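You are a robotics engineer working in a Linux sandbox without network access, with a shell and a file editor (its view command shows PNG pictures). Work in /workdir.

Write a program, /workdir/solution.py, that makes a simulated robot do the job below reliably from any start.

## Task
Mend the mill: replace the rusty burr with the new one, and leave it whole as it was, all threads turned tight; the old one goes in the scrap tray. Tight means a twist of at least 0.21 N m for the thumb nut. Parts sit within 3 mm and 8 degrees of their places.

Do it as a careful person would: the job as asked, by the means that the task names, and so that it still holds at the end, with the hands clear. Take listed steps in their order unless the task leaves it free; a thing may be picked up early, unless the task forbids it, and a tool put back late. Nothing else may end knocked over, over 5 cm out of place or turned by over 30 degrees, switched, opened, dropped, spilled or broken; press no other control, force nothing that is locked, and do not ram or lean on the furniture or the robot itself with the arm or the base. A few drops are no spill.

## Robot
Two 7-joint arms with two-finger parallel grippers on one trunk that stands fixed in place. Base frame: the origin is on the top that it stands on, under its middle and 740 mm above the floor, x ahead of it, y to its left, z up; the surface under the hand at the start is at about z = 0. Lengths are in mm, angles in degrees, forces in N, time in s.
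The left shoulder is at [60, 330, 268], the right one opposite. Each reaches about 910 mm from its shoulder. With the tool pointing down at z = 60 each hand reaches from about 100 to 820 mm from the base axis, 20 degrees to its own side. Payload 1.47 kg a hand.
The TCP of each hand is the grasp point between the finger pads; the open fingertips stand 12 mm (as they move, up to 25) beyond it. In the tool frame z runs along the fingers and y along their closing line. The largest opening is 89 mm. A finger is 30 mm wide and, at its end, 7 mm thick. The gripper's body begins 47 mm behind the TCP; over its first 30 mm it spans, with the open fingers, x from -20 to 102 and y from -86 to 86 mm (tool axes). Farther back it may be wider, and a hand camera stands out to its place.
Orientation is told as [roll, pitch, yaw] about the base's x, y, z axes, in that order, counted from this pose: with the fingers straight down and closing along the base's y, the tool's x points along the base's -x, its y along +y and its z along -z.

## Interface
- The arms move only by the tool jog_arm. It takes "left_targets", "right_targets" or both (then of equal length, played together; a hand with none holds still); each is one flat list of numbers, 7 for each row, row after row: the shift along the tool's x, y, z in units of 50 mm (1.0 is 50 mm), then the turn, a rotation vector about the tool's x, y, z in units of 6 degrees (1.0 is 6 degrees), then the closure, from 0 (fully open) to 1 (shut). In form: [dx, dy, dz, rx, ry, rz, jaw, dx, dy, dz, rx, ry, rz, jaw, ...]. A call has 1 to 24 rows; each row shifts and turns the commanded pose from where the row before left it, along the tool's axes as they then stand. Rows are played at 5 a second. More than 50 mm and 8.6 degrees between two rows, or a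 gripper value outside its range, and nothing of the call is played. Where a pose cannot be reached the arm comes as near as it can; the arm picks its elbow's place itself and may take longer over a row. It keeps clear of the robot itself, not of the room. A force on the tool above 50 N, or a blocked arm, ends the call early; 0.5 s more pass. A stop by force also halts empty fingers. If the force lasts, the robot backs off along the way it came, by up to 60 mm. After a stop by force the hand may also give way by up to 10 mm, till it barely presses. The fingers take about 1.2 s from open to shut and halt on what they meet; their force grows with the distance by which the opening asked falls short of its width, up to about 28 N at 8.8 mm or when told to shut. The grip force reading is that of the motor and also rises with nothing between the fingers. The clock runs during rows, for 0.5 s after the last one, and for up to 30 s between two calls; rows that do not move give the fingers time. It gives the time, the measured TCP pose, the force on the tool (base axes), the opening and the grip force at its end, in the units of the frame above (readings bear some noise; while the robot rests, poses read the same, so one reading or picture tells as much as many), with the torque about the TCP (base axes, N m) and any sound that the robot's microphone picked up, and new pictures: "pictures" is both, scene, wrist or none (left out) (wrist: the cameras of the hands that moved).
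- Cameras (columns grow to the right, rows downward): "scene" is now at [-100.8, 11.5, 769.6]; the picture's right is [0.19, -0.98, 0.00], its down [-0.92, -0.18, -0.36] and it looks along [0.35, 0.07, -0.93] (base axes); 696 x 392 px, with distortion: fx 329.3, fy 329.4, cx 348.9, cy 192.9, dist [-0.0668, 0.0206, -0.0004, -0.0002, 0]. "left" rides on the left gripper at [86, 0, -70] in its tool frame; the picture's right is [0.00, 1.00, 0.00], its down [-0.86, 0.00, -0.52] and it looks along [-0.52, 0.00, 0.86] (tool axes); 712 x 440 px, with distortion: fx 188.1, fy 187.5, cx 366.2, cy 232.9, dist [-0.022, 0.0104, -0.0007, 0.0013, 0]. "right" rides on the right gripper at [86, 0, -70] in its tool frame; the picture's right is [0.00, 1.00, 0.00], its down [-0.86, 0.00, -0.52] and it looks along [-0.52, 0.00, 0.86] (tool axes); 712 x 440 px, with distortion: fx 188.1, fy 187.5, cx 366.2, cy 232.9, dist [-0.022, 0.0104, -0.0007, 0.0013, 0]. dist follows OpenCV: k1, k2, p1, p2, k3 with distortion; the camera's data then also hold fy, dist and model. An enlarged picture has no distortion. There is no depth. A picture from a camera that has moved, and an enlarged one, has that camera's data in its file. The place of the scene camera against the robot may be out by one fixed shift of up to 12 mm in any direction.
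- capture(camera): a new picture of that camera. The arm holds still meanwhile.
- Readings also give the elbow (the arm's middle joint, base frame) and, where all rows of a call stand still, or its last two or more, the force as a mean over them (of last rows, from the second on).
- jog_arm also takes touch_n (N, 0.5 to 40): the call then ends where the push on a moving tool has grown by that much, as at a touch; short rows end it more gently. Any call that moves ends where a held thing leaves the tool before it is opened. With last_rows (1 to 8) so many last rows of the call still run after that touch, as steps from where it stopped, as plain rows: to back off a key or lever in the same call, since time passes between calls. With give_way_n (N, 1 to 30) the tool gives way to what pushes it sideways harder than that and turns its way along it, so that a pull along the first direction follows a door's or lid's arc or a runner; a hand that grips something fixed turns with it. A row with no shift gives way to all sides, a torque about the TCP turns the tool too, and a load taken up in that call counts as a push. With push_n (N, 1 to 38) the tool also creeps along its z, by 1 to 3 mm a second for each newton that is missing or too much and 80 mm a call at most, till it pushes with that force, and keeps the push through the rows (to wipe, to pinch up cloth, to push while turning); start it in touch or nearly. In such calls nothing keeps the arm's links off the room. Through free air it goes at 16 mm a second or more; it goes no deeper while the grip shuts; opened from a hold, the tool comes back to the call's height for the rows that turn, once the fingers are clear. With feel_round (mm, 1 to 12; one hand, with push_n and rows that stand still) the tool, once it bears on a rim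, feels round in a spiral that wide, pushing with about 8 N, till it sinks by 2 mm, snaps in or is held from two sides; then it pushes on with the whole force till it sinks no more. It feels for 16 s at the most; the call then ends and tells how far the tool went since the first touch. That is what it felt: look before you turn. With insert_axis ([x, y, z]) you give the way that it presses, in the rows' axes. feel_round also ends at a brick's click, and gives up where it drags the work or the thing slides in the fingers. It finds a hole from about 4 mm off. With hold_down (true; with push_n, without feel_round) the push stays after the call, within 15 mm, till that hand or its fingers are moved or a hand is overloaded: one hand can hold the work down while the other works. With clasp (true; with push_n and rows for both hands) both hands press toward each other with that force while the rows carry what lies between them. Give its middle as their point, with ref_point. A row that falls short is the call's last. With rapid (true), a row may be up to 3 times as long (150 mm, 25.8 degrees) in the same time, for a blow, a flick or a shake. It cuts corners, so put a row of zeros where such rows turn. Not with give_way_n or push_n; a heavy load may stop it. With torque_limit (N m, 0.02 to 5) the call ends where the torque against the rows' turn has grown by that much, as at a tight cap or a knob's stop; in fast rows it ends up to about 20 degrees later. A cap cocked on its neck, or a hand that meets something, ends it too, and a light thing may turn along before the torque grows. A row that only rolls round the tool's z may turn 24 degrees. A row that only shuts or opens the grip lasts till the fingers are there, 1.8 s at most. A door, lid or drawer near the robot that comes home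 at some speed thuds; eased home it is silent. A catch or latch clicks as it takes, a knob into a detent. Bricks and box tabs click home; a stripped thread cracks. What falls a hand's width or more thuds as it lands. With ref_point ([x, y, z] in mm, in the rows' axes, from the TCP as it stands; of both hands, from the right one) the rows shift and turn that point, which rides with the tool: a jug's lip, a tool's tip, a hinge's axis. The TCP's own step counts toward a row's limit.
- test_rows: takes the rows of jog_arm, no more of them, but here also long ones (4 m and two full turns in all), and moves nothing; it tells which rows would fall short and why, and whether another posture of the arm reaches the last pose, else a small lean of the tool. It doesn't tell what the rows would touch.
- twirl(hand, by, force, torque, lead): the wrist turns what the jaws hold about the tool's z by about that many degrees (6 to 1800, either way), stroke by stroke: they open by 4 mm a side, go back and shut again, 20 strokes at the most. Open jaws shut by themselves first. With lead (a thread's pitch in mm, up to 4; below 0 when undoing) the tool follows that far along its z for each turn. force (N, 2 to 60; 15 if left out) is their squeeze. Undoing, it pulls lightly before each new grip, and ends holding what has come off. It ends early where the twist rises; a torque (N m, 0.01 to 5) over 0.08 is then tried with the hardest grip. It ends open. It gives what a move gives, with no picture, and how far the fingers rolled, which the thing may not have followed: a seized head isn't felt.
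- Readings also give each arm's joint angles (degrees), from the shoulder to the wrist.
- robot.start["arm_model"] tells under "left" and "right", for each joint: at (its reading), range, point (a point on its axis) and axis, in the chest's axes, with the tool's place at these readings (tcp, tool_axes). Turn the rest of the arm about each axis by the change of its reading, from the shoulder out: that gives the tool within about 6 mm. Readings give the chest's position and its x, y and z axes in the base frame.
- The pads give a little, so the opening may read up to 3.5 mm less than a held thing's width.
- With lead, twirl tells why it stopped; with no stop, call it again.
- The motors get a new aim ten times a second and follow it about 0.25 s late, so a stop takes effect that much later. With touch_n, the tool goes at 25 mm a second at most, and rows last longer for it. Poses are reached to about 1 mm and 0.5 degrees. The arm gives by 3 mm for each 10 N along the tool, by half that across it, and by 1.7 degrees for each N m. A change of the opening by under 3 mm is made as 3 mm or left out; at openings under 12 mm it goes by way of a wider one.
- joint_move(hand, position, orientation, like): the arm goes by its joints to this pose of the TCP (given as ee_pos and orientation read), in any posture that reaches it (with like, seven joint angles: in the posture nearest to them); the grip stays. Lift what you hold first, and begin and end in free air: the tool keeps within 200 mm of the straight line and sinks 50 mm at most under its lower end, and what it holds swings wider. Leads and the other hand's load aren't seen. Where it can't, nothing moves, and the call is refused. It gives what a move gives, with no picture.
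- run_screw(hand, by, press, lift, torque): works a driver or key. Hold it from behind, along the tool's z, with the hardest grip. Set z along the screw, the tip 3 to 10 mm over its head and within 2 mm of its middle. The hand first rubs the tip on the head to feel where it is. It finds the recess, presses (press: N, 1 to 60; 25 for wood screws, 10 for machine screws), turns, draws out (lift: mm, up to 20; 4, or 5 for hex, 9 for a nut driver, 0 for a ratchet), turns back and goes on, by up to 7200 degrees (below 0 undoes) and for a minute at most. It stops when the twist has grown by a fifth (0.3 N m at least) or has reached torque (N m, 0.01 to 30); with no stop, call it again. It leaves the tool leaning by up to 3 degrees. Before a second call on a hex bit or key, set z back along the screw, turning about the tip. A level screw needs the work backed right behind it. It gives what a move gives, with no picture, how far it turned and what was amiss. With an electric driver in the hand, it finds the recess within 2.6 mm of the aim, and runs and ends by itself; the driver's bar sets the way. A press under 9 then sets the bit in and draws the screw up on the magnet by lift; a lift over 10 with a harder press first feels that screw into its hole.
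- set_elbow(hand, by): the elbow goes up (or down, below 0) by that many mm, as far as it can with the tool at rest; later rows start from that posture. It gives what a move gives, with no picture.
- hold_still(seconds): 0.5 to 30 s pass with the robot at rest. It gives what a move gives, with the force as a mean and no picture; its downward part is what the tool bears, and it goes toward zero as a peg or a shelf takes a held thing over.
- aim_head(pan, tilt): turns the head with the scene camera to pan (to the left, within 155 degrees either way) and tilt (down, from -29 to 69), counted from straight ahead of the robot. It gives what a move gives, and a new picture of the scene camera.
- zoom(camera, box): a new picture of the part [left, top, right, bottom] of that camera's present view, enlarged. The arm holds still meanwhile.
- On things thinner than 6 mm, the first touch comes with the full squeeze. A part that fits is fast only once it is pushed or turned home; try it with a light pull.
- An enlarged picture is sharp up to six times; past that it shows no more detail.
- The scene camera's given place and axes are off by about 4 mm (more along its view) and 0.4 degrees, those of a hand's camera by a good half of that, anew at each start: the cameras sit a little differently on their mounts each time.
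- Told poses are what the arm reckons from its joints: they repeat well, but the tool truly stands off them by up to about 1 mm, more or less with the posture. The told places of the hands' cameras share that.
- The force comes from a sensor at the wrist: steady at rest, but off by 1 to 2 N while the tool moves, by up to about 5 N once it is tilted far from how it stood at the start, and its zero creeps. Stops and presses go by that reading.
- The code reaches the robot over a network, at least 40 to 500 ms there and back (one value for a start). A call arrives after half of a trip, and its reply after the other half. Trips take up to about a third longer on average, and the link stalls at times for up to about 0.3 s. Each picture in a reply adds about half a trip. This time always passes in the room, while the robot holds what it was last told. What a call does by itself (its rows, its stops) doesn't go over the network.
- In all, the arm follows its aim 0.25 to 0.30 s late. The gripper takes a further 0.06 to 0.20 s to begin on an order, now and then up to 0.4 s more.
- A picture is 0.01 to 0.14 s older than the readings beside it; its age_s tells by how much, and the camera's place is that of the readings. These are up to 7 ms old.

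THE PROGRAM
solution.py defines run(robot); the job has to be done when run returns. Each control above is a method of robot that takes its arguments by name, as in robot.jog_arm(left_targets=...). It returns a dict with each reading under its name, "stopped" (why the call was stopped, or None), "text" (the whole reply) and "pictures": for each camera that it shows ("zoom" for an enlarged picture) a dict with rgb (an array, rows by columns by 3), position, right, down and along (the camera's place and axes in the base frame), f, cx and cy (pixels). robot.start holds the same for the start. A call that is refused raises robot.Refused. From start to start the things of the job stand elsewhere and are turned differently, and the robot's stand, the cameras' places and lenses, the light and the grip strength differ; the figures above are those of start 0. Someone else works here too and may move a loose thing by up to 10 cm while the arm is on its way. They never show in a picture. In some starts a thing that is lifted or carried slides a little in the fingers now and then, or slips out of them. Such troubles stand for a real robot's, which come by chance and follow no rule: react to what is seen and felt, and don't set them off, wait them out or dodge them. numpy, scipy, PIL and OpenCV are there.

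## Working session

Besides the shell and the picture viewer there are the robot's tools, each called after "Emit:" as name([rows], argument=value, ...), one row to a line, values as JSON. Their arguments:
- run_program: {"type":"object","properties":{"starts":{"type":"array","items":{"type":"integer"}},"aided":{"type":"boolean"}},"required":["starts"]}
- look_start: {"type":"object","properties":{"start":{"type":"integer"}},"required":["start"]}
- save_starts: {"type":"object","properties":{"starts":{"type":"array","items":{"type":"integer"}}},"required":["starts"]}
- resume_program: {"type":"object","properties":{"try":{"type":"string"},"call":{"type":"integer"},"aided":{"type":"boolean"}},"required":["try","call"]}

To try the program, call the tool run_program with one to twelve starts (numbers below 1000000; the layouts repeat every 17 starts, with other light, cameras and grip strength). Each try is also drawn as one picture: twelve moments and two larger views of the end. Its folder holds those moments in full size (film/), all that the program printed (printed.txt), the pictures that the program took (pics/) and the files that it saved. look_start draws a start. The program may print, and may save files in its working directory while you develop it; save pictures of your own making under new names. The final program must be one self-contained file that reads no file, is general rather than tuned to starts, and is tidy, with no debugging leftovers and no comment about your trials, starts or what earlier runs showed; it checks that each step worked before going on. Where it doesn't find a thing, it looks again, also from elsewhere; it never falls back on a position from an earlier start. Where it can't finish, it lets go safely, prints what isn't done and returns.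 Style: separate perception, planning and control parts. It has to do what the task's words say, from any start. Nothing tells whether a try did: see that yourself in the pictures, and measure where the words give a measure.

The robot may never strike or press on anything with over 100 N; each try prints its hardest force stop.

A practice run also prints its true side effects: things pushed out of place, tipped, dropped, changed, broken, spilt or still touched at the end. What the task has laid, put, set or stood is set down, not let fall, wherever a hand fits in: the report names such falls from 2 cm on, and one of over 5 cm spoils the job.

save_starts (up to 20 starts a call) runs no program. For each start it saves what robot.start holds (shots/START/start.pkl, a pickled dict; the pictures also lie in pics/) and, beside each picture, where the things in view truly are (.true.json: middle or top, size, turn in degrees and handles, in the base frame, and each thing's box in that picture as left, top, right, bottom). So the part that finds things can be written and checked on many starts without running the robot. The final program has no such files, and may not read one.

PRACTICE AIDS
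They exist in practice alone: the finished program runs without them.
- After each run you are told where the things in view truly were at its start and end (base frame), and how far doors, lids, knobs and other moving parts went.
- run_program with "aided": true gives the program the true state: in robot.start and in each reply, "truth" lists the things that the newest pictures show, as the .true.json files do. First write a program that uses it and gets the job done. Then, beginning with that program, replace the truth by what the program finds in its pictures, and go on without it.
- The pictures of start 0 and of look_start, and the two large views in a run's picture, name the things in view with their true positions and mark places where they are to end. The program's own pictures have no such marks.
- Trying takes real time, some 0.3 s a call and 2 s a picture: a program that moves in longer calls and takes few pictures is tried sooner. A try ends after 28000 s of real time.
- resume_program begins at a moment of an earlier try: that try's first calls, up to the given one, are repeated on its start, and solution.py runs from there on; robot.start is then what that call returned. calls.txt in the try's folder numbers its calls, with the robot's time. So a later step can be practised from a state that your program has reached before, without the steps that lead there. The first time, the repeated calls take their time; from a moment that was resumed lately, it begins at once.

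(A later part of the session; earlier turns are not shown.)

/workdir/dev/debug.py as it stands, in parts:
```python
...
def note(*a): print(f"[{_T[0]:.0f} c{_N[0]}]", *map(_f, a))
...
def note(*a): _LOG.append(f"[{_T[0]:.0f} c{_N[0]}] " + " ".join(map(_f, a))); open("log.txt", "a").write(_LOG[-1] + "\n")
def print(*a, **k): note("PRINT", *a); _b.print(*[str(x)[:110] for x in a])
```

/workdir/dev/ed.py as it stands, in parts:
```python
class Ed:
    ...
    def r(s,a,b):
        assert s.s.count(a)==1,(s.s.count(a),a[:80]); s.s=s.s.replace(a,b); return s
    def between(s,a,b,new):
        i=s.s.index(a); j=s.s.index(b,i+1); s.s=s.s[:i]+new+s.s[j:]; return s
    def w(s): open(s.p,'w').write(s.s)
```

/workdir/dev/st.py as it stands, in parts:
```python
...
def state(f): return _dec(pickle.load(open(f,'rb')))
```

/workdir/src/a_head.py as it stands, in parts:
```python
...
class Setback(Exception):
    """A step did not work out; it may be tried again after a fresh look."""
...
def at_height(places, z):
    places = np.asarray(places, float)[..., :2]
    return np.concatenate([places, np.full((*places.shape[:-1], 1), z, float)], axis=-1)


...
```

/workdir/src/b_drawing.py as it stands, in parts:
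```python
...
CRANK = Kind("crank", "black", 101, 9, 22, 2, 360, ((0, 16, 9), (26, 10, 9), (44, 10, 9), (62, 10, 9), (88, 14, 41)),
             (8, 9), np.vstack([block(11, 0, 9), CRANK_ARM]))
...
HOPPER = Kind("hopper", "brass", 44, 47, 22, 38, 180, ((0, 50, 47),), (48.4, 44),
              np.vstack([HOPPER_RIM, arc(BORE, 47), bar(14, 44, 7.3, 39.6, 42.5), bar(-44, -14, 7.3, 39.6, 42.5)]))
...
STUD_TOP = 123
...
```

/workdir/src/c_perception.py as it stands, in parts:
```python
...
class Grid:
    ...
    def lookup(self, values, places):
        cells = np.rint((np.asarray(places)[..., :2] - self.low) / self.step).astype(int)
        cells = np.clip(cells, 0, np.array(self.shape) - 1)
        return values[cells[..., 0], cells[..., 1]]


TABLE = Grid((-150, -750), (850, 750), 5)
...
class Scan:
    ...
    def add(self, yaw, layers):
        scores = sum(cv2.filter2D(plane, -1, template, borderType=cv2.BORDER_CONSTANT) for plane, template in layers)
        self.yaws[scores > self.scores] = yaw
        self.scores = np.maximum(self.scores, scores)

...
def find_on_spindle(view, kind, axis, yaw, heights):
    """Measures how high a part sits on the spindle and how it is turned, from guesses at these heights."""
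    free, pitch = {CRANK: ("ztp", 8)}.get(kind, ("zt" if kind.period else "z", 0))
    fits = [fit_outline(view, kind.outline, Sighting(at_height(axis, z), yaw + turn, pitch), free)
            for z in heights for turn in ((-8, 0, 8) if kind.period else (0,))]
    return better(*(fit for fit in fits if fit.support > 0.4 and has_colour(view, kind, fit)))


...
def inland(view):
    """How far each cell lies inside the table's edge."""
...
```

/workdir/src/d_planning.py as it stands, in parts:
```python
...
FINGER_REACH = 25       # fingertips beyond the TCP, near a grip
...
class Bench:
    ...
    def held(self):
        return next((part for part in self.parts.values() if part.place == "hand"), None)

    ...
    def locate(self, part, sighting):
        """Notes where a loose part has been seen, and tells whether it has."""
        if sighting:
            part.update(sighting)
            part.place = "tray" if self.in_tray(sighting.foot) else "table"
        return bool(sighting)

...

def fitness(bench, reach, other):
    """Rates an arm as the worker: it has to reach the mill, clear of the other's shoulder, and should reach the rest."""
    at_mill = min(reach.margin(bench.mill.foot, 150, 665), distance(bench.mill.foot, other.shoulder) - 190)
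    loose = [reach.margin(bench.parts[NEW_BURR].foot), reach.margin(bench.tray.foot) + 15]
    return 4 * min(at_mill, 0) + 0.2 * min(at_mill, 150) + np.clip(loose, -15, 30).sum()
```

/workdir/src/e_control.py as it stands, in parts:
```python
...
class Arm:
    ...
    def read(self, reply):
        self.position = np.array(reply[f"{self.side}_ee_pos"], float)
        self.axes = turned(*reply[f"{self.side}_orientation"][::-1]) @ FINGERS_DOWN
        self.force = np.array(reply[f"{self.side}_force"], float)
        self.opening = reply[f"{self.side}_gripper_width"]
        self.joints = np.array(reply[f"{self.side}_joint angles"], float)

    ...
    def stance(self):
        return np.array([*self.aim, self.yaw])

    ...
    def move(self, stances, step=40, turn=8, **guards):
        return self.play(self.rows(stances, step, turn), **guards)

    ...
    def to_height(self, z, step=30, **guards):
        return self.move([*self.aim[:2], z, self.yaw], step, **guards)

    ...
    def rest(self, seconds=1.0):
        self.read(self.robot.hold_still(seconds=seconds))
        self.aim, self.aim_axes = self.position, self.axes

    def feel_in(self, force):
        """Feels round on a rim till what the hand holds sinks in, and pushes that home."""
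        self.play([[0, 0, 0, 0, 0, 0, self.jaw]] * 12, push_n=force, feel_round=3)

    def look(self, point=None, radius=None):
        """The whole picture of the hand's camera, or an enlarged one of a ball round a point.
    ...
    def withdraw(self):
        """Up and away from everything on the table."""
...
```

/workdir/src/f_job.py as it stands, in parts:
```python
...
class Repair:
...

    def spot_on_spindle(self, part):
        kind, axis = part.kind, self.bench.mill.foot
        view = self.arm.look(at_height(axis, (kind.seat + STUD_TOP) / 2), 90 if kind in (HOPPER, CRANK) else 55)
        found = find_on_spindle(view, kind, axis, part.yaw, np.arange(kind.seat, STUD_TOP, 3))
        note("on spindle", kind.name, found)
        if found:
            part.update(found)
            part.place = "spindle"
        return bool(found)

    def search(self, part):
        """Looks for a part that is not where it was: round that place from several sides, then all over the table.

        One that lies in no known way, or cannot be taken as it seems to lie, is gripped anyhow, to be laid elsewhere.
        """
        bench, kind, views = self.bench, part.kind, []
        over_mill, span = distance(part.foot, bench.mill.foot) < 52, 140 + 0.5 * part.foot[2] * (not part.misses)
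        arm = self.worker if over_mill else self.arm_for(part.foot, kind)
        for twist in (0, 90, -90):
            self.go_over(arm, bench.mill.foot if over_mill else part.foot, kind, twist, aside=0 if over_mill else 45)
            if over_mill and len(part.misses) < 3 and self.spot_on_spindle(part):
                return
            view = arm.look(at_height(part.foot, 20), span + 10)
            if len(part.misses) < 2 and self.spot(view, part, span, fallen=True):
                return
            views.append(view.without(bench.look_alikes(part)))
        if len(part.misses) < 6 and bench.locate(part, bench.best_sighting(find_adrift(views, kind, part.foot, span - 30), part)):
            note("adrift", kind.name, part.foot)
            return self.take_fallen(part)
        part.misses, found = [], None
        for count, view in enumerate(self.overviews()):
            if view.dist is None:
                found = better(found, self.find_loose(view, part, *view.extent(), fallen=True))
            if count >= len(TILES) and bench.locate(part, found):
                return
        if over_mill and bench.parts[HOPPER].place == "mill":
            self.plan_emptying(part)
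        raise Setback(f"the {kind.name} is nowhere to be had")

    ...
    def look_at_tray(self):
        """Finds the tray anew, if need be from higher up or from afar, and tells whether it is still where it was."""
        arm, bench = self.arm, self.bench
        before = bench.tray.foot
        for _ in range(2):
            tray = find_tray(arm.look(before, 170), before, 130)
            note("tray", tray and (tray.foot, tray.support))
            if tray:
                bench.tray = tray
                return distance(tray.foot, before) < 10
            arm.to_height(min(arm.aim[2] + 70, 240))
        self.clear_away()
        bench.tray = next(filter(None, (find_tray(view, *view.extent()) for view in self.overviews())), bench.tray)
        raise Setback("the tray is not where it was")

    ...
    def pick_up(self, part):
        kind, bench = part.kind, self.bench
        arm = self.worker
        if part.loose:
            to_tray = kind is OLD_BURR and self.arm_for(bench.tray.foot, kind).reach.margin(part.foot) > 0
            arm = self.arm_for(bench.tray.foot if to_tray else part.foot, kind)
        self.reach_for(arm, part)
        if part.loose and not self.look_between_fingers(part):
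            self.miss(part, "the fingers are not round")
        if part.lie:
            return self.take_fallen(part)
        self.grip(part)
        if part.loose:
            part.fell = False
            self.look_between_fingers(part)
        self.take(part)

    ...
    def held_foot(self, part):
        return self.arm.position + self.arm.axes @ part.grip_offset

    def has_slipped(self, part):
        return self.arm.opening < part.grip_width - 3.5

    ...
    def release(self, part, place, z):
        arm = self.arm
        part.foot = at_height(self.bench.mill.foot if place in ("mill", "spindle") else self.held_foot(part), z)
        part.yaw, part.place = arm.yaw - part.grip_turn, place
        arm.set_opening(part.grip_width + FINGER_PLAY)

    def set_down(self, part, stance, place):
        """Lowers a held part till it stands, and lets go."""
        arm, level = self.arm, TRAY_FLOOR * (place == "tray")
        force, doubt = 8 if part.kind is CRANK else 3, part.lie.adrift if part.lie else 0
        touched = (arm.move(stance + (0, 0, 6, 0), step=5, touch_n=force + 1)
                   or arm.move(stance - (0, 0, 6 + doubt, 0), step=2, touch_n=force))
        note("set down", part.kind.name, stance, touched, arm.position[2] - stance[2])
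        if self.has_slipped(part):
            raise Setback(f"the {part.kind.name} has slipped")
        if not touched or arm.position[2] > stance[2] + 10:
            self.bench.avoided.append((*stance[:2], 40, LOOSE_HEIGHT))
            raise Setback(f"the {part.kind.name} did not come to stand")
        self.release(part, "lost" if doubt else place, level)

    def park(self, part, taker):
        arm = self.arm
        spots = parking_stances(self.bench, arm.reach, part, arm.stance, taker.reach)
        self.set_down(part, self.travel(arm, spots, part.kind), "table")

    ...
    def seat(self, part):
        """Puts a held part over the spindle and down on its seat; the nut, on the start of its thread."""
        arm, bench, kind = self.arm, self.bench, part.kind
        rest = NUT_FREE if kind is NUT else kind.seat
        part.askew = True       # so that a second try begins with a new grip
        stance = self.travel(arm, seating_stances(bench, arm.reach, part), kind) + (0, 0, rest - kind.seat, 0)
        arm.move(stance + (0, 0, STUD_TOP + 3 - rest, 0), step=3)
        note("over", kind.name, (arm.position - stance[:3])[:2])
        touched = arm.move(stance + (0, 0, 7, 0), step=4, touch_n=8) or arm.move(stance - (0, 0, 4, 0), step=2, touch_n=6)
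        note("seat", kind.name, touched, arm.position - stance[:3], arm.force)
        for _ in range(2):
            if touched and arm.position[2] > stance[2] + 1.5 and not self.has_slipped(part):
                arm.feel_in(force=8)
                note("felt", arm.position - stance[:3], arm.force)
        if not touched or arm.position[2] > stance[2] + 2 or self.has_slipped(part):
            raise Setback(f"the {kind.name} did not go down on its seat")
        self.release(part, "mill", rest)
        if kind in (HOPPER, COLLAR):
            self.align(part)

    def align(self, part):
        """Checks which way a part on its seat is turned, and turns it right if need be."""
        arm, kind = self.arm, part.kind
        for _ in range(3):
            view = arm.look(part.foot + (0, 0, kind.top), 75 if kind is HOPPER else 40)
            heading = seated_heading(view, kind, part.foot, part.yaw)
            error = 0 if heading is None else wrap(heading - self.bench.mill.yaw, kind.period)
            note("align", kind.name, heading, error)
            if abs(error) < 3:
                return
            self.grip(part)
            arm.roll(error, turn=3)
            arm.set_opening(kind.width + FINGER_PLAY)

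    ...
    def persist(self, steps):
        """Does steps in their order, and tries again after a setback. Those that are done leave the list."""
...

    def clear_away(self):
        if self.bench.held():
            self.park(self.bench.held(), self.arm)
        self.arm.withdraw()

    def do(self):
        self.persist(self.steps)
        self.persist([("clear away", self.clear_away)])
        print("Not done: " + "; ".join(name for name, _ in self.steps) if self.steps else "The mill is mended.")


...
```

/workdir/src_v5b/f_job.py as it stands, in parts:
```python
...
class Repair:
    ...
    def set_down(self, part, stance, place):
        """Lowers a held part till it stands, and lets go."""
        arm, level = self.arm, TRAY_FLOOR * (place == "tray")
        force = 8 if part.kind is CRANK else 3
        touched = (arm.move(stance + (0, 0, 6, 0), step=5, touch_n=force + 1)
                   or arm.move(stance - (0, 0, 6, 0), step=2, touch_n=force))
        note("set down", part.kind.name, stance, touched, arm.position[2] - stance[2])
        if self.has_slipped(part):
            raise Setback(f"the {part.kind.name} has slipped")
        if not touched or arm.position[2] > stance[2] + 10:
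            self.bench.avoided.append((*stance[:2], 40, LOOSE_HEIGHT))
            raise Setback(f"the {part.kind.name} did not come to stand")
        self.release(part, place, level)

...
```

View /tmp/a.png

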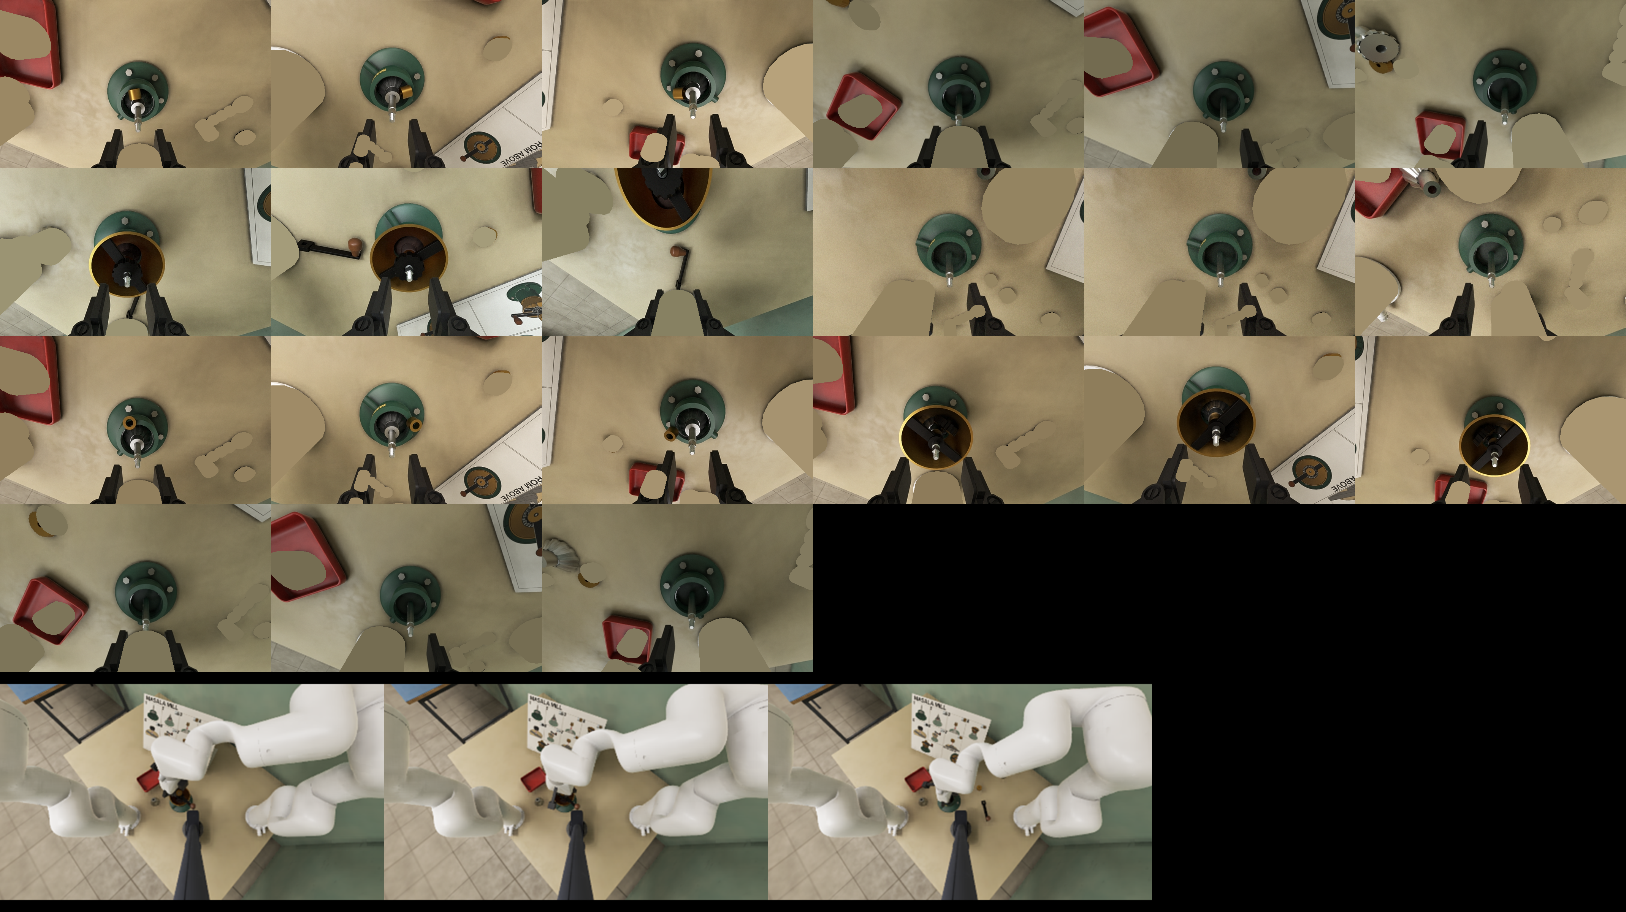

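```bash
cd /workdir/dev; cat > /tmp/e.py <<'E'
from ed import Ed
e=Ed('d_planning.py')
e.between('''def fitness(''','''    at_mill = ''','''def fitness(bench, reach, other):
    """Rates an arm as the worker: it has to reach the mill, clear of the other's shoulder, and should reach the rest.

    Its elbow needs room, as a wall may stand at any of the table's edges but the one behind the robot.
    """
    elbow_room = TABLE.lookup(bench.inland, reach.shoulder + [(0, 0), (300, 0)]).max()
''')
e.r("+ np.clip(loose, -15, 30).sum()","+ np.clip(loose, -15, 30).sum() + min(elbow_room - 240, 0)")
e.w()
e=Ed('f_job.py')
e.between('''    def spot_on_spindle(self''','''    def search(''','''    def look_at_spindle(self, kind, yaw):
        axis = self.bench.mill.foot
        view = self.arm.look(at_height(axis, (kind.seat + STUD_TOP) / 2), 90 if kind in (HOPPER, CRANK) else 55)
        found = find_on_spindle(view, kind, axis, yaw, np.arange(kind.seat, STUD_TOP, 3))
        note("on spindle", kind.name, found and (found.foot[2], found.yaw, found.pitch, found.support))
        return found

''')
e.r('''            if over_mill and len(part.misses) < 3 and self.spot_on_spindle(part):
                return
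''','''            if over_mill and len(part.misses) < 3 and bench.locate(part, self.look_at_spindle(kind, part.yaw)):
                part.place = "spindle"
                return
''')
e.between('''        force, doubt = 8''','''        note("set down"''','''        force = 8 if part.kind is CRANK else 3
        touched = (arm.move(stance + (0, 0, 6, 0), step=5, touch_n=force + 1)
                   or arm.to_height(level + FINGER_REACH - 5, step=2, touch_n=force))
''')
e.r('''self.release(part, "lost" if doubt else place, level)''','''self.release(part, "lost" if part.lie and part.lie.adrift else place, level)''')
e.r('''        arm = self.arm
        spots = parking_stances''','''        arm = self.arm
        self.balks[taker.side, part.kind] = 0
        spots = parking_stances''')
e.between('''        for _ in range(2):
            if touched and arm.position[2] > stance[2] + 1.5''','''        self.release(part, "mill", rest)''','''        for tries_left in (2, 1, 0):
            if not touched or self.has_slipped(part):
                raise Setback(f"the {kind.name} did not meet its seat")
            if self.is_down(part, rest):
                break
            if not tries_left:
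                raise Setback(f"the {kind.name} did not go down on its seat")
            arm.feel_in(force=8)
            note("felt", arm.position - stance[:3], arm.force)
''')
e.r('''    def align(self''','''    def is_down(self, part, z):
        """Tells whether a held part is down at a height on the spindle. It may have slid in the fingers; a look shows that."""
        if self.held_foot(part)[2] < z + 1.5:
            self.look_at_spindle(part.kind, self.arm.yaw - part.grip_turn); note("expected", z, self.held_foot(part)[2])
            return True
        found = self.look_at_spindle(part.kind, self.arm.yaw - part.grip_turn)
        note("expected high", z, self.held_foot(part)[2])
        return bool(found) and abs(found.foot[2] - z) < 1.2

    def align(self''')
e.between('''    def clear_away(self):''','''    def do(self)''','''    def put_aside(self):
        if self.bench.held():
            self.park(self.bench.held(), self.arm)

    def let_go(self):
        """Withdraws the hand. What it could not put aside, it first lowers on to whatever is below."""
        arm, part = self.arm, self.bench.held()
        if part:
            arm.to_height(FINGER_REACH - 5, step=3, touch_n=4)
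            self.release(part, "lost", 0)
        arm.withdraw()

''')
e.r('''        self.persist([("clear away", self.clear_away)])
''','''        for last_step in (self.put_aside, self.let_go):
            self.persist([("clear away", last_step)])
''')
e.w()
E
PYTHONPATH=. python3 /tmp/e.py; cd ..; dev/build.sh | grep -v "unused local"; grep -h "\] mill" runs/0[34][3-9]_start{1,3,8,11,13,18}/log.txt 2>/dev/null | awk '{print $4}' | tr '\n' ' '; cat > dev/t31.py <<'E'
exec(open('st.py').read())
import glob
seen=set()
for f in sorted(glob.glob('../runs/0[34]*/state_*.pkl'),reverse=True):
    k=int(f.split('start')[1].split('/')[0])%17
    if k in seen or int(f.split('_')[-1][:-4])>30: continue
    try: s=state(f)
    except Exception as e: continue
    b=s['bench']
    if not hasattr(b,'inland') or not b.inland.any(): continue
    seen.add(k); L,R=[a.reach for a in s['arms']]
    print(k,f[8:20],[float(TABLE.lookup(b.inland,r.shoulder+[(0,0),(300,0)]).max().round()) for r in (L,R)],round(float(fitness(b,L,R))),round(float(fitness(b,R,L))))
E
cd dev; python3 t31.py
```

```text
unused top: ['CRANK_SOLIDS', 'ball', 'restored', 'true']
unused methods: []
1969 solution.py
right right left left left left left left left left left left left left left left left left right right right right 4 043_start21/ [229.0, 325.0] 49 68
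1 043_start18/ [216.0, 107.0] 17 -55
0 043_start17/ [325.0, 230.0] 76 74
9 042_start26/ [118.0, 328.0] -221 60
8 039_start8/s [214.0, 92.0] 55 -71
3 039_start3/s [211.0, 101.0] 59 -104
15 039_start15/ [237.0, 305.0] 60 71
10 039_start10/ [80.0, 405.0] -325 72
16 038_start16/ [135.0, 340.0] -195 61
11 038_start11/ [290.0, 123.0] 87 -82
```

Emit:
run_program(starts=[103,115,104,106,107,108,109,111,113,114,116,118], aided=true)

```text
start 103: the program ran to its end; ended at 900 s after 555 calls; force stops 0; side effects: none; picture: runs/044_start103/film.png
truly, at the start (base frame, mm): new burr middle [146.0, 200.0, 20.0], turned -38.0 degrees; brass bush middle [150.0, 62.0, 74.0], turned -135.0 degrees; brass hopper middle [150.0, 62.0, 68.0], turned -135.0 degrees; notched collar middle [150.0, 62.0, 96.0], turned -135.0 degrees; mill crank middle [118.0, 30.0, 121.0], turned -135.0 degrees; thumb nut middle [150.0, 62.0, 118.0], turned -135.0 degrees; rusty burr middle [150.0, 62.0, 46.0], turned -135.0 degrees; scrap tray top [272.0, 233.0, 4.0], turned 127.0 degrees; leaflet middle [487.0, 76.0, 133.0], turned -116.0 degrees; scrap tray middle [272.0, 233.0, 13.0], turned 127.0 degrees
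truly, at the end (base frame, mm): new burr middle [150.0, 62.0, 46.0], turned 6.0 degrees; brass bush middle [150.0, 62.0, 74.0], turned -140.0 degrees; brass hopper middle [150.0, 62.0, 68.0], turned -135.0 degrees; notched collar middle [150.0, 62.0, 96.0], turned 43.0 degrees; mill crank middle [118.0, 31.0, 121.0], turned -137.0 degrees; thumb nut middle [150.0, 62.0, 118.0], turned -84.0 degrees; rusty burr middle [277.0, 235.0, 24.0], turned -61.0 degrees; scrap tray top [272.0, 233.0, 4.0], turned 127.0 degrees; leaflet middle [487.0, 76.0, 133.0], turned -116.0 degrees; scrap tray middle [272.0, 233.0, 13.0], turned 127.0 degrees
Setback: the camera does not show the notched collar
Setback: the fingers are not round the crank
The mill is mended.

start 115: the program ran to its end; ended at 862 s after 497 calls; force stops 0; side effects: none; picture: runs/044_start115/film.png
truly, at the start (base frame, mm): new burr middle [229.0, 327.0, 20.0], turned -177.0 degrees; brass hopper middle [150.0, 62.0, 68.0], turned -135.0 degrees; notched collar middle [150.0, 62.0, 96.0], turned -135.0 degrees; mill crank middle [118.0, 30.0, 121.0], turned -135.0 degrees; thumb nut middle [150.0, 62.0, 118.0], turned -135.0 degrees; rusty burr middle [150.0, 62.0, 46.0], turned -135.0 degrees; scrap tray top [306.0, 227.0, 4.0], turned -117.0 degrees; leaflet middle [521.0, 35.0, 133.0], turned -126.0 degrees; scrap tray middle [306.0, 227.0, 13.0], turned -117.0 degrees
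truly, at the end (base frame, mm): new burr middle [150.0, 62.0, 46.0], turned -162.0 degrees; brass bush middle [150.0, 62.0, 74.0], turned -137.0 degrees; brass hopper middle [150.0, 62.0, 68.0], turned -134.0 degrees; notched collar middle [150.0, 62.0, 96.0], turned -136.0 degrees; mill crank middle [118.0, 31.0, 121.0], turned -136.0 degrees; thumb nut middle [150.0, 62.0, 118.0], turned -83.0 degrees; rusty burr middle [310.0, 220.0, 24.0], turned -91.0 degrees; scrap tray top [306.0, 227.0, 4.0], turned -117.0 degrees; scrap tray middle [306.0, 227.0, 13.0], turned -117.0 degrees; leaflet middle [521.0, 35.0, 133.0], turned -126.0 degrees
The mill is mended.

start 104: the program ran to its end; ended at 691 s after 444 calls; force stops 0; side effects: none; picture: runs/044_start104/film.png
truly, at the start (base frame, mm): new burr middle [268.0, 41.0, 20.0], turned 11.0 degrees; brass bush middle [212.0, -100.0, 74.0], turned -90.0 degrees; brass hopper middle [212.0, -100.0, 68.0], turned -90.0 degrees; notched collar middle [212.0, -100.0, 96.0], turned -90.0 degrees; mill crank middle [212.0, -145.0, 121.0], turned -90.0 degrees; thumb nut middle [212.0, -100.0, 118.0], turned -90.0 degrees; rusty burr middle [212.0, -100.0, 46.0], turned -90.0 degrees; scrap tray top [254.0, 323.0, 4.0], turned 141.0 degrees; leaflet middle [512.0, 31.0, 133.0], turned -75.0 degrees; scrap tray middle [254.0, 323.0, 13.0], turned 141.0 degrees
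truly, at the end (base frame, mm): new burr middle [212.0, -100.0, 46.0], turned -8.0 degrees; brass bush middle [213.0, -100.0, 74.0], turned -98.0 degrees; brass hopper middle [213.0, -100.0, 68.0], turned -90.0 degrees; notched collar middle [212.0, -100.0, 96.0], turned -89.0 degrees; mill crank middle [211.0, -145.0, 121.0], turned -92.0 degrees; thumb nut middle [212.0, -100.0, 118.0], turned 116.0 degrees; rusty burr middle [253.0, 322.0, 24.0], turned -67.0 degrees; scrap tray top [254.0, 324.0, 4.0], turned 141.0 degrees; leaflet middle [512.0, 31.0, 133.0], turned -75.0 degrees
The mill is mended.

start 106: the program ran to its end; ended at 844 s after 458 calls; force stops 0; side effects: none; picture: runs/044_start106/film.png
truly, at the start (base frame, mm): new burr middle [203.0, 129.0, 20.0], turned 59.0 degrees; brass bush middle [212.0, -200.0, 74.0], turned -90.0 degrees; brass hopper middle [212.0, -200.0, 68.0], turned -90.0 degrees; notched collar middle [212.0, -200.0, 96.0], turned -90.0 degrees; mill crank middle [212.0, -245.0, 121.0], turned -90.0 degrees; thumb nut middle [212.0, -200.0, 118.0], turned -90.0 degrees; rusty burr middle [212.0, -200.0, 46.0], turned -90.0 degrees; scrap tray top [165.0, -3.0, 4.0], turned -155.0 degrees; leaflet middle [513.0, -75.0, 133.0], turned -83.0 degrees; scrap tray middle [165.0, -3.0, 13.0], turned -155.0 degrees
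truly, at the end (base frame, mm): new burr middle [212.0, -200.0, 46.0], turned 0.0 degrees; brass hopper middle [212.0, -200.0, 68.0], turned -90.0 degrees; notched collar middle [212.0, -200.0, 96.0], turned -150.0 degrees; mill crank middle [211.0, -245.0, 121.0], turned -92.0 degrees; thumb nut middle [212.0, -200.0, 118.0], turned 100.0 degrees; rusty burr middle [163.0, -15.0, 24.0], turned -113.0 degrees; scrap tray top [165.0, -3.0, 4.0], turned -155.0 degrees; scrap tray middle [165.0, -3.0, 13.0], turned -155.0 degrees
Setback: stopped in row 20 (right hand): the held thing left the tool; the commanded pose is now the measured one
Setback: stopped in row 5 (right hand): the held thing left the tool; the commanded pose is now the measured one
The mill is mended.

start 107: the program ran to its end; ended at 994 s after 647 calls; force stops 0; side effects: none; picture: runs/044_start107/film.png
truly, at the start (base frame, mm): new burr middle [215.0, -94.0, 20.0], turned 111.0 degrees; brass hopper middle [212.0, -250.0, 68.0], turned -90.0 degrees; notched collar middle [212.0, -250.0, 96.0], turned -90.0 degrees; mill crank middle [212.0, -295.0, 121.0], turned -90.0 degrees; thumb nut middle [212.0, -250.0, 118.0], turned -90.0 degrees; rusty burr middle [212.0, -250.0, 46.0], turned -90.0 degrees; scrap tray top [115.0, 166.0, 4.0], turned -3.0 degrees; leaflet middle [504.0, -85.0, 133.0], turned -94.0 degrees
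truly, at the end (base frame, mm): new burr middle [212.0, -250.0, 46.0], turned 82.0 degrees; brass hopper middle [212.0, -251.0, 68.0], turned -90.0 degrees; notched collar middle [280.0, -41.0, 5.0], turned -67.0 degrees; mill crank middle [261.0, -502.0, 21.0], turned -152.0 degrees; thumb nut middle [341.0, -400.0, 8.0], turned 121.0 degrees; rusty burr middle [116.0, 157.0, 24.0], turned 153.0 degrees; scrap tray top [115.0, 166.0, 4.0], turned -3.0 degrees; leaflet middle [504.0, -85.0, 133.0], turned -94.0 degrees
Setback: the right hand finds no way to its place for the rusty burr
Setback: the camera does not show the notched collar
Setback: the camera does not show the notched collar
Setback: the camera does not show the notched collar
Setback: the camera does not show the notched collar
Setback: the camera does not show the notched collar
Setback: the camera does not show the notched collar
Setback: the camera does not show the notched collar
Setback: the camera does not show the notched collar
Setback: the camera does not show the notched collar
Setback: the camera does not show the notched collar
Setback: the camera does not show the notched collar
Setback: the camera does not show the notched collar
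Not done: put on the notched collar; put on the crank; screw the thumb nut tight; check the tray

start 108: the program ran to its end; ended at 747 s after 487 calls; force stops 0; side effects: none; picture: runs/044_start108/film.png
truly, at the start (base frame, mm): new burr middle [163.0, -8.0, 20.0], turned -109.0 degrees; brass bush middle [262.0, -200.0, 74.0], turned -90.0 degrees; brass hopper middle [262.0, -200.0, 68.0], turned -90.0 degrees; notched collar middle [262.0, -200.0, 96.0], turned -90.0 degrees; mill crank middle [262.0, -245.0, 121.0], turned -90.0 degrees; thumb nut middle [262.0, -200.0, 118.0], turned -90.0 degrees; rusty burr middle [262.0, -200.0, 46.0], turned -90.0 degrees; scrap tray top [238.0, 202.0, 4.0], turned -80.0 degrees; leaflet middle [523.0, 43.0, 133.0], turned -71.0 degrees
truly, at the end (base frame, mm): new burr middle [262.0, -200.0, 46.0], turned -112.0 degrees; brass bush middle [262.0, -200.0, 74.0], turned -83.0 degrees; brass hopper middle [262.0, -200.0, 68.0], turned -90.0 degrees; notched collar middle [262.0, -200.0, 96.0], turned -90.0 degrees; mill crank middle [262.0, -245.0, 121.0], turned -90.0 degrees; thumb nut middle [262.0, -200.0, 118.0], turned 111.0 degrees; rusty burr middle [240.0, 204.0, 24.0], turned 38.0 degrees; scrap tray top [238.0, 202.0, 4.0], turned -80.0 degrees; scrap tray middle [238.0, 202.0, 13.0], turned -80.0 degrees; leaflet middle [523.0, 43.0, 133.0], turned -71.0 degrees
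Setback: stopped in row 6 (right hand): the held thing left the tool; the commanded pose is now the measured one
Setback: stopped in row 4 (right hand): the held thing left the tool; the commanded pose is now the measured one
The mill is mended.

start 109: the program ran to its end; ended at 691 s after 437 calls; force stops 0; side effects: none; picture: runs/044_start109/film.png
truly, at the start (base frame, mm): new burr middle [223.0, -23.0, 20.0], turned -86.0 degrees; brass hopper middle [262.0, -200.0, 68.0], turned -90.0 degrees; notched collar middle [262.0, -200.0, 96.0], turned -90.0 degrees; mill crank middle [262.0, -245.0, 121.0], turned -90.0 degrees; thumb nut middle [262.0, -200.0, 118.0], turned -90.0 degrees; rusty burr middle [262.0, -200.0, 46.0], turned -90.0 degrees; scrap tray top [159.0, 150.0, 4.0], turned -92.0 degrees; leaflet middle [561.0, -136.0, 133.0], turned -108.0 degrees
truly, at the end (base frame, mm): new burr middle [262.0, -200.0, 46.0], turned -116.0 degrees; brass hopper middle [262.0, -201.0, 68.0], turned -90.0 degrees; notched collar middle [262.0, -200.0, 96.0], turned -91.0 degrees; mill crank middle [261.0, -245.0, 121.0], turned -92.0 degrees; thumb nut middle [262.0, -200.0, 118.0], turned 109.0 degrees; rusty burr middle [165.0, 153.0, 24.0], turned -30.0 degrees; scrap tray top [159.0, 150.0, 4.0], turned -92.0 degrees; scrap tray middle [159.0, 150.0, 13.0], turned -92.0 degrees
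The mill is mended.

start 111: the program ran to its end; ended at 783 s after 496 calls; force stops 0; side effects: none; picture: runs/044_start111/film.png
truly, at the start (base frame, mm): new burr middle [249.0, 35.0, 20.0], turned 65.0 degrees; brass bush middle [212.0, -300.0, 74.0], turned -90.0 degrees; brass hopper middle [212.0, -300.0, 68.0], turned -90.0 degrees; notched collar middle [212.0, -300.0, 96.0], turned -90.0 degrees; mill crank middle [212.0, -345.0, 121.0], turned -90.0 degrees; thumb nut middle [212.0, -300.0, 118.0], turned -90.0 degrees; rusty burr middle [212.0, -300.0, 46.0], turned -90.0 degrees; scrap tray top [135.0, -113.0, 4.0], turned 147.0 degrees; leaflet middle [493.0, -260.0, 133.0], turned -100.0 degrees; scrap tray middle [135.0, -113.0, 13.0], turned 147.0 degrees
truly, at the end (base frame, mm): new burr middle [212.0, -300.0, 46.0], turned 6.0 degrees; brass bush middle [212.0, -300.0, 74.0], turned -90.0 degrees; brass hopper middle [213.0, -300.0, 68.0], turned -88.0 degrees; notched collar middle [212.0, -300.0, 96.0], turned -91.0 degrees; mill crank middle [211.0, -345.0, 121.0], turned -92.0 degrees; thumb nut middle [212.0, -300.0, 118.0], turned 100.0 degrees; rusty burr middle [133.0, -107.0, 24.0], turned -124.0 degrees; scrap tray top [135.0, -113.0, 4.0], turned 147.0 degrees; scrap tray middle [135.0, -113.0, 13.0], turned 147.0 degrees
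Setback: the notched collar did not meet its seat
The mill is mended.

start 113: the program ran to its end; ended at 890 s after 578 calls; force stops 0; side effects: none; picture: runs/044_start113/film.png
truly, at the start (base frame, mm): new burr middle [269.0, 389.0, 20.0], turned 144.0 degrees; brass bush middle [150.0, 62.0, 74.0], turned -135.0 degrees; brass hopper middle [150.0, 62.0, 68.0], turned -135.0 degrees; notched collar middle [150.0, 62.0, 96.0], turned -135.0 degrees; mill crank middle [118.0, 30.0, 121.0], turned -135.0 degrees; thumb nut middle [150.0, 62.0, 118.0], turned -135.0 degrees; rusty burr middle [150.0, 62.0, 46.0], turned -135.0 degrees; scrap tray top [250.0, 183.0, 4.0], turned -55.0 degrees; leaflet middle [500.0, 63.0, 133.0], turned -125.0 degrees; scrap tray middle [250.0, 183.0, 13.0], turned -55.0 degrees
truly, at the end (base frame, mm): new burr middle [150.0, 62.0, 46.0], turned 128.0 degrees; brass bush middle [150.0, 62.0, 74.0], turned 83.0 degrees; brass hopper middle [150.0, 62.0, 68.0], turned -131.0 degrees; notched collar middle [150.0, 62.0, 96.0], turned -135.0 degrees; mill crank middle [118.0, 31.0, 121.0], turned -136.0 degrees; thumb nut middle [150.0, 62.0, 118.0], turned -97.0 degrees; rusty burr middle [258.0, 177.0, 24.0], turned -91.0 degrees; scrap tray top [250.0, 183.0, 4.0], turned -55.0 degrees; scrap tray middle [250.0, 183.0, 13.0], turned -55.0 degrees; leaflet middle [500.0, 63.0, 133.0], turned -125.0 degrees
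Setback: stopped in row 8 (left hand): the held thing left the tool; the commanded pose is now the measured one
The mill is mended.

start 114: the program ran to its end; ended at 746 s after 442 calls; force stops 0; side effects: none; picture: runs/044_start114/film.png
truly, at the start (base frame, mm): new burr middle [200.0, -107.0, 20.0], turned 157.0 degrees; brass hopper middle [262.0, -250.0, 68.0], turned -90.0 degrees; notched collar middle [262.0, -250.0, 96.0], turned -90.0 degrees; mill crank middle [262.0, -295.0, 121.0], turned -90.0 degrees; thumb nut middle [262.0, -250.0, 118.0], turned -90.0 degrees; rusty burr middle [262.0, -250.0, 46.0], turned -90.0 degrees; scrap tray top [209.0, 107.0, 4.0], turned -62.0 degrees; leaflet middle [597.0, -163.0, 133.0], turned -91.0 degrees; scrap tray middle [209.0, 107.0, 13.0], turned -62.0 degrees
truly, at the end (base frame, mm): new burr middle [261.0, -250.0, 46.0], turned 128.0 degrees; brass hopper middle [262.0, -250.0, 68.0], turned -90.0 degrees; notched collar middle [262.0, -250.0, 96.0], turned -90.0 degrees; mill crank middle [261.0, -295.0, 121.0], turned -92.0 degrees; thumb nut middle [262.0, -250.0, 118.0], turned 111.0 degrees; rusty burr middle [212.0, 109.0, 24.0], turned -52.0 degrees; scrap tray top [210.0, 107.0, 4.0], turned -62.0 degrees; scrap tray middle [210.0, 107.0, 13.0], turned -62.0 degrees
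The mill is mended.

start 116: the program ran to its end; ended at 769 s after 437 calls; force stops 0; side effects: none; picture: runs/044_start116/film.png
truly, at the start (base frame, mm): new burr middle [110.0, -7.0, 20.0], turned -101.0 degrees; brass bush middle [262.0, -250.0, 74.0], turned -90.0 degrees; brass hopper middle [262.0, -250.0, 68.0], turned -90.0 degrees; notched collar middle [262.0, -250.0, 96.0], turned -90.0 degrees; mill crank middle [262.0, -295.0, 121.0], turned -90.0 degrees; thumb nut middle [262.0, -250.0, 118.0], turned -90.0 degrees; rusty burr middle [262.0, -250.0, 46.0], turned -90.0 degrees; scrap tray top [189.0, 155.0, 4.0], turned -124.0 degrees; leaflet middle [493.0, 1.0, 133.0], turned -78.0 degrees
truly, at the end (base frame, mm): new burr middle [262.0, -249.0, 46.0], turned -101.0 degrees; brass bush middle [262.0, -250.0, 74.0], turned -85.0 degrees; brass hopper middle [262.0, -250.0, 68.0], turned -90.0 degrees; notched collar middle [262.0, -250.0, 96.0], turned -91.0 degrees; mill crank middle [261.0, -295.0, 121.0], turned -91.0 degrees; thumb nut middle [262.0, -250.0, 118.0], turned 113.0 degrees; rusty burr middle [191.0, 153.0, 24.0], turned -58.0 degrees; scrap tray top [189.0, 156.0, 4.0], turned -124.0 degrees; scrap tray middle [189.0, 156.0, 13.0], turned -124.0 degrees; leaflet middle [493.0, 1.0, 133.0], turned -78.0 degrees
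The mill is mended.

start 118: the program ran to its end; ended at 1142 s after 696 calls; force stops 0; side effects: none; picture: runs/044_start118/film.png
truly, at the start (base frame, mm): new burr middle [266.0, -172.0, 20.0], turned 16.0 degrees; brass bush middle [212.0, -300.0, 74.0], turned -90.0 degrees; brass hopper middle [212.0, -300.0, 68.0], turned -90.0 degrees; notched collar middle [212.0, -300.0, 96.0], turned -90.0 degrees; mill crank middle [212.0, -345.0, 121.0], turned -90.0 degrees; thumb nut middle [212.0, -300.0, 118.0], turned -90.0 degrees; rusty burr middle [212.0, -300.0, 46.0], turned -90.0 degrees; scrap tray top [188.0, 94.0, 4.0], turned -89.0 degrees; leaflet middle [492.0, -125.0, 133.0], turned -98.0 degrees; scrap tray middle [188.0, 94.0, 13.0], turned -89.0 degrees
truly, at the end (base frame, mm): new burr middle [212.0, -299.0, 46.0], turned -76.0 degrees; brass bush middle [212.0, -300.0, 74.0], turned -90.0 degrees; brass hopper middle [212.0, -300.0, 68.0], turned -90.0 degrees; notched collar middle [380.0, -480.0, 5.0], turned -116.0 degrees; mill crank middle [179.0, -101.0, 21.0], turned -117.0 degrees; thumb nut middle [300.0, -480.0, 8.0], turned 104.0 degrees; rusty burr middle [189.0, 92.0, 24.0], turned 54.0 degrees; scrap tray top [188.0, 94.0, 4.0], turned -89.0 degrees
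Setback: the right hand finds no way to its place for the rusty burr
Setback: the fingers are not round the rusty burr
Setback: the notched collar did not meet its seat
Setback: the notched collar did not meet its seat
Setback: the notched collar did not meet its seat
Setback: the notched collar did not meet its seat
Setback: the notched collar did not meet its seat
Setback: the notched collar did not meet its seat
Setback: the notched collar did not meet its seat
Setback: the notched collar did not meet its seat
Setback: the notched collar did not meet its seat
Setback: the notched collar did not meet its seat
Setback: the notched collar did not meet its seat
Setback: the notched collar did not meet its seat
Not done: put on the notched collar; put on the crank; screw the thumb nut tight; check the tray
```

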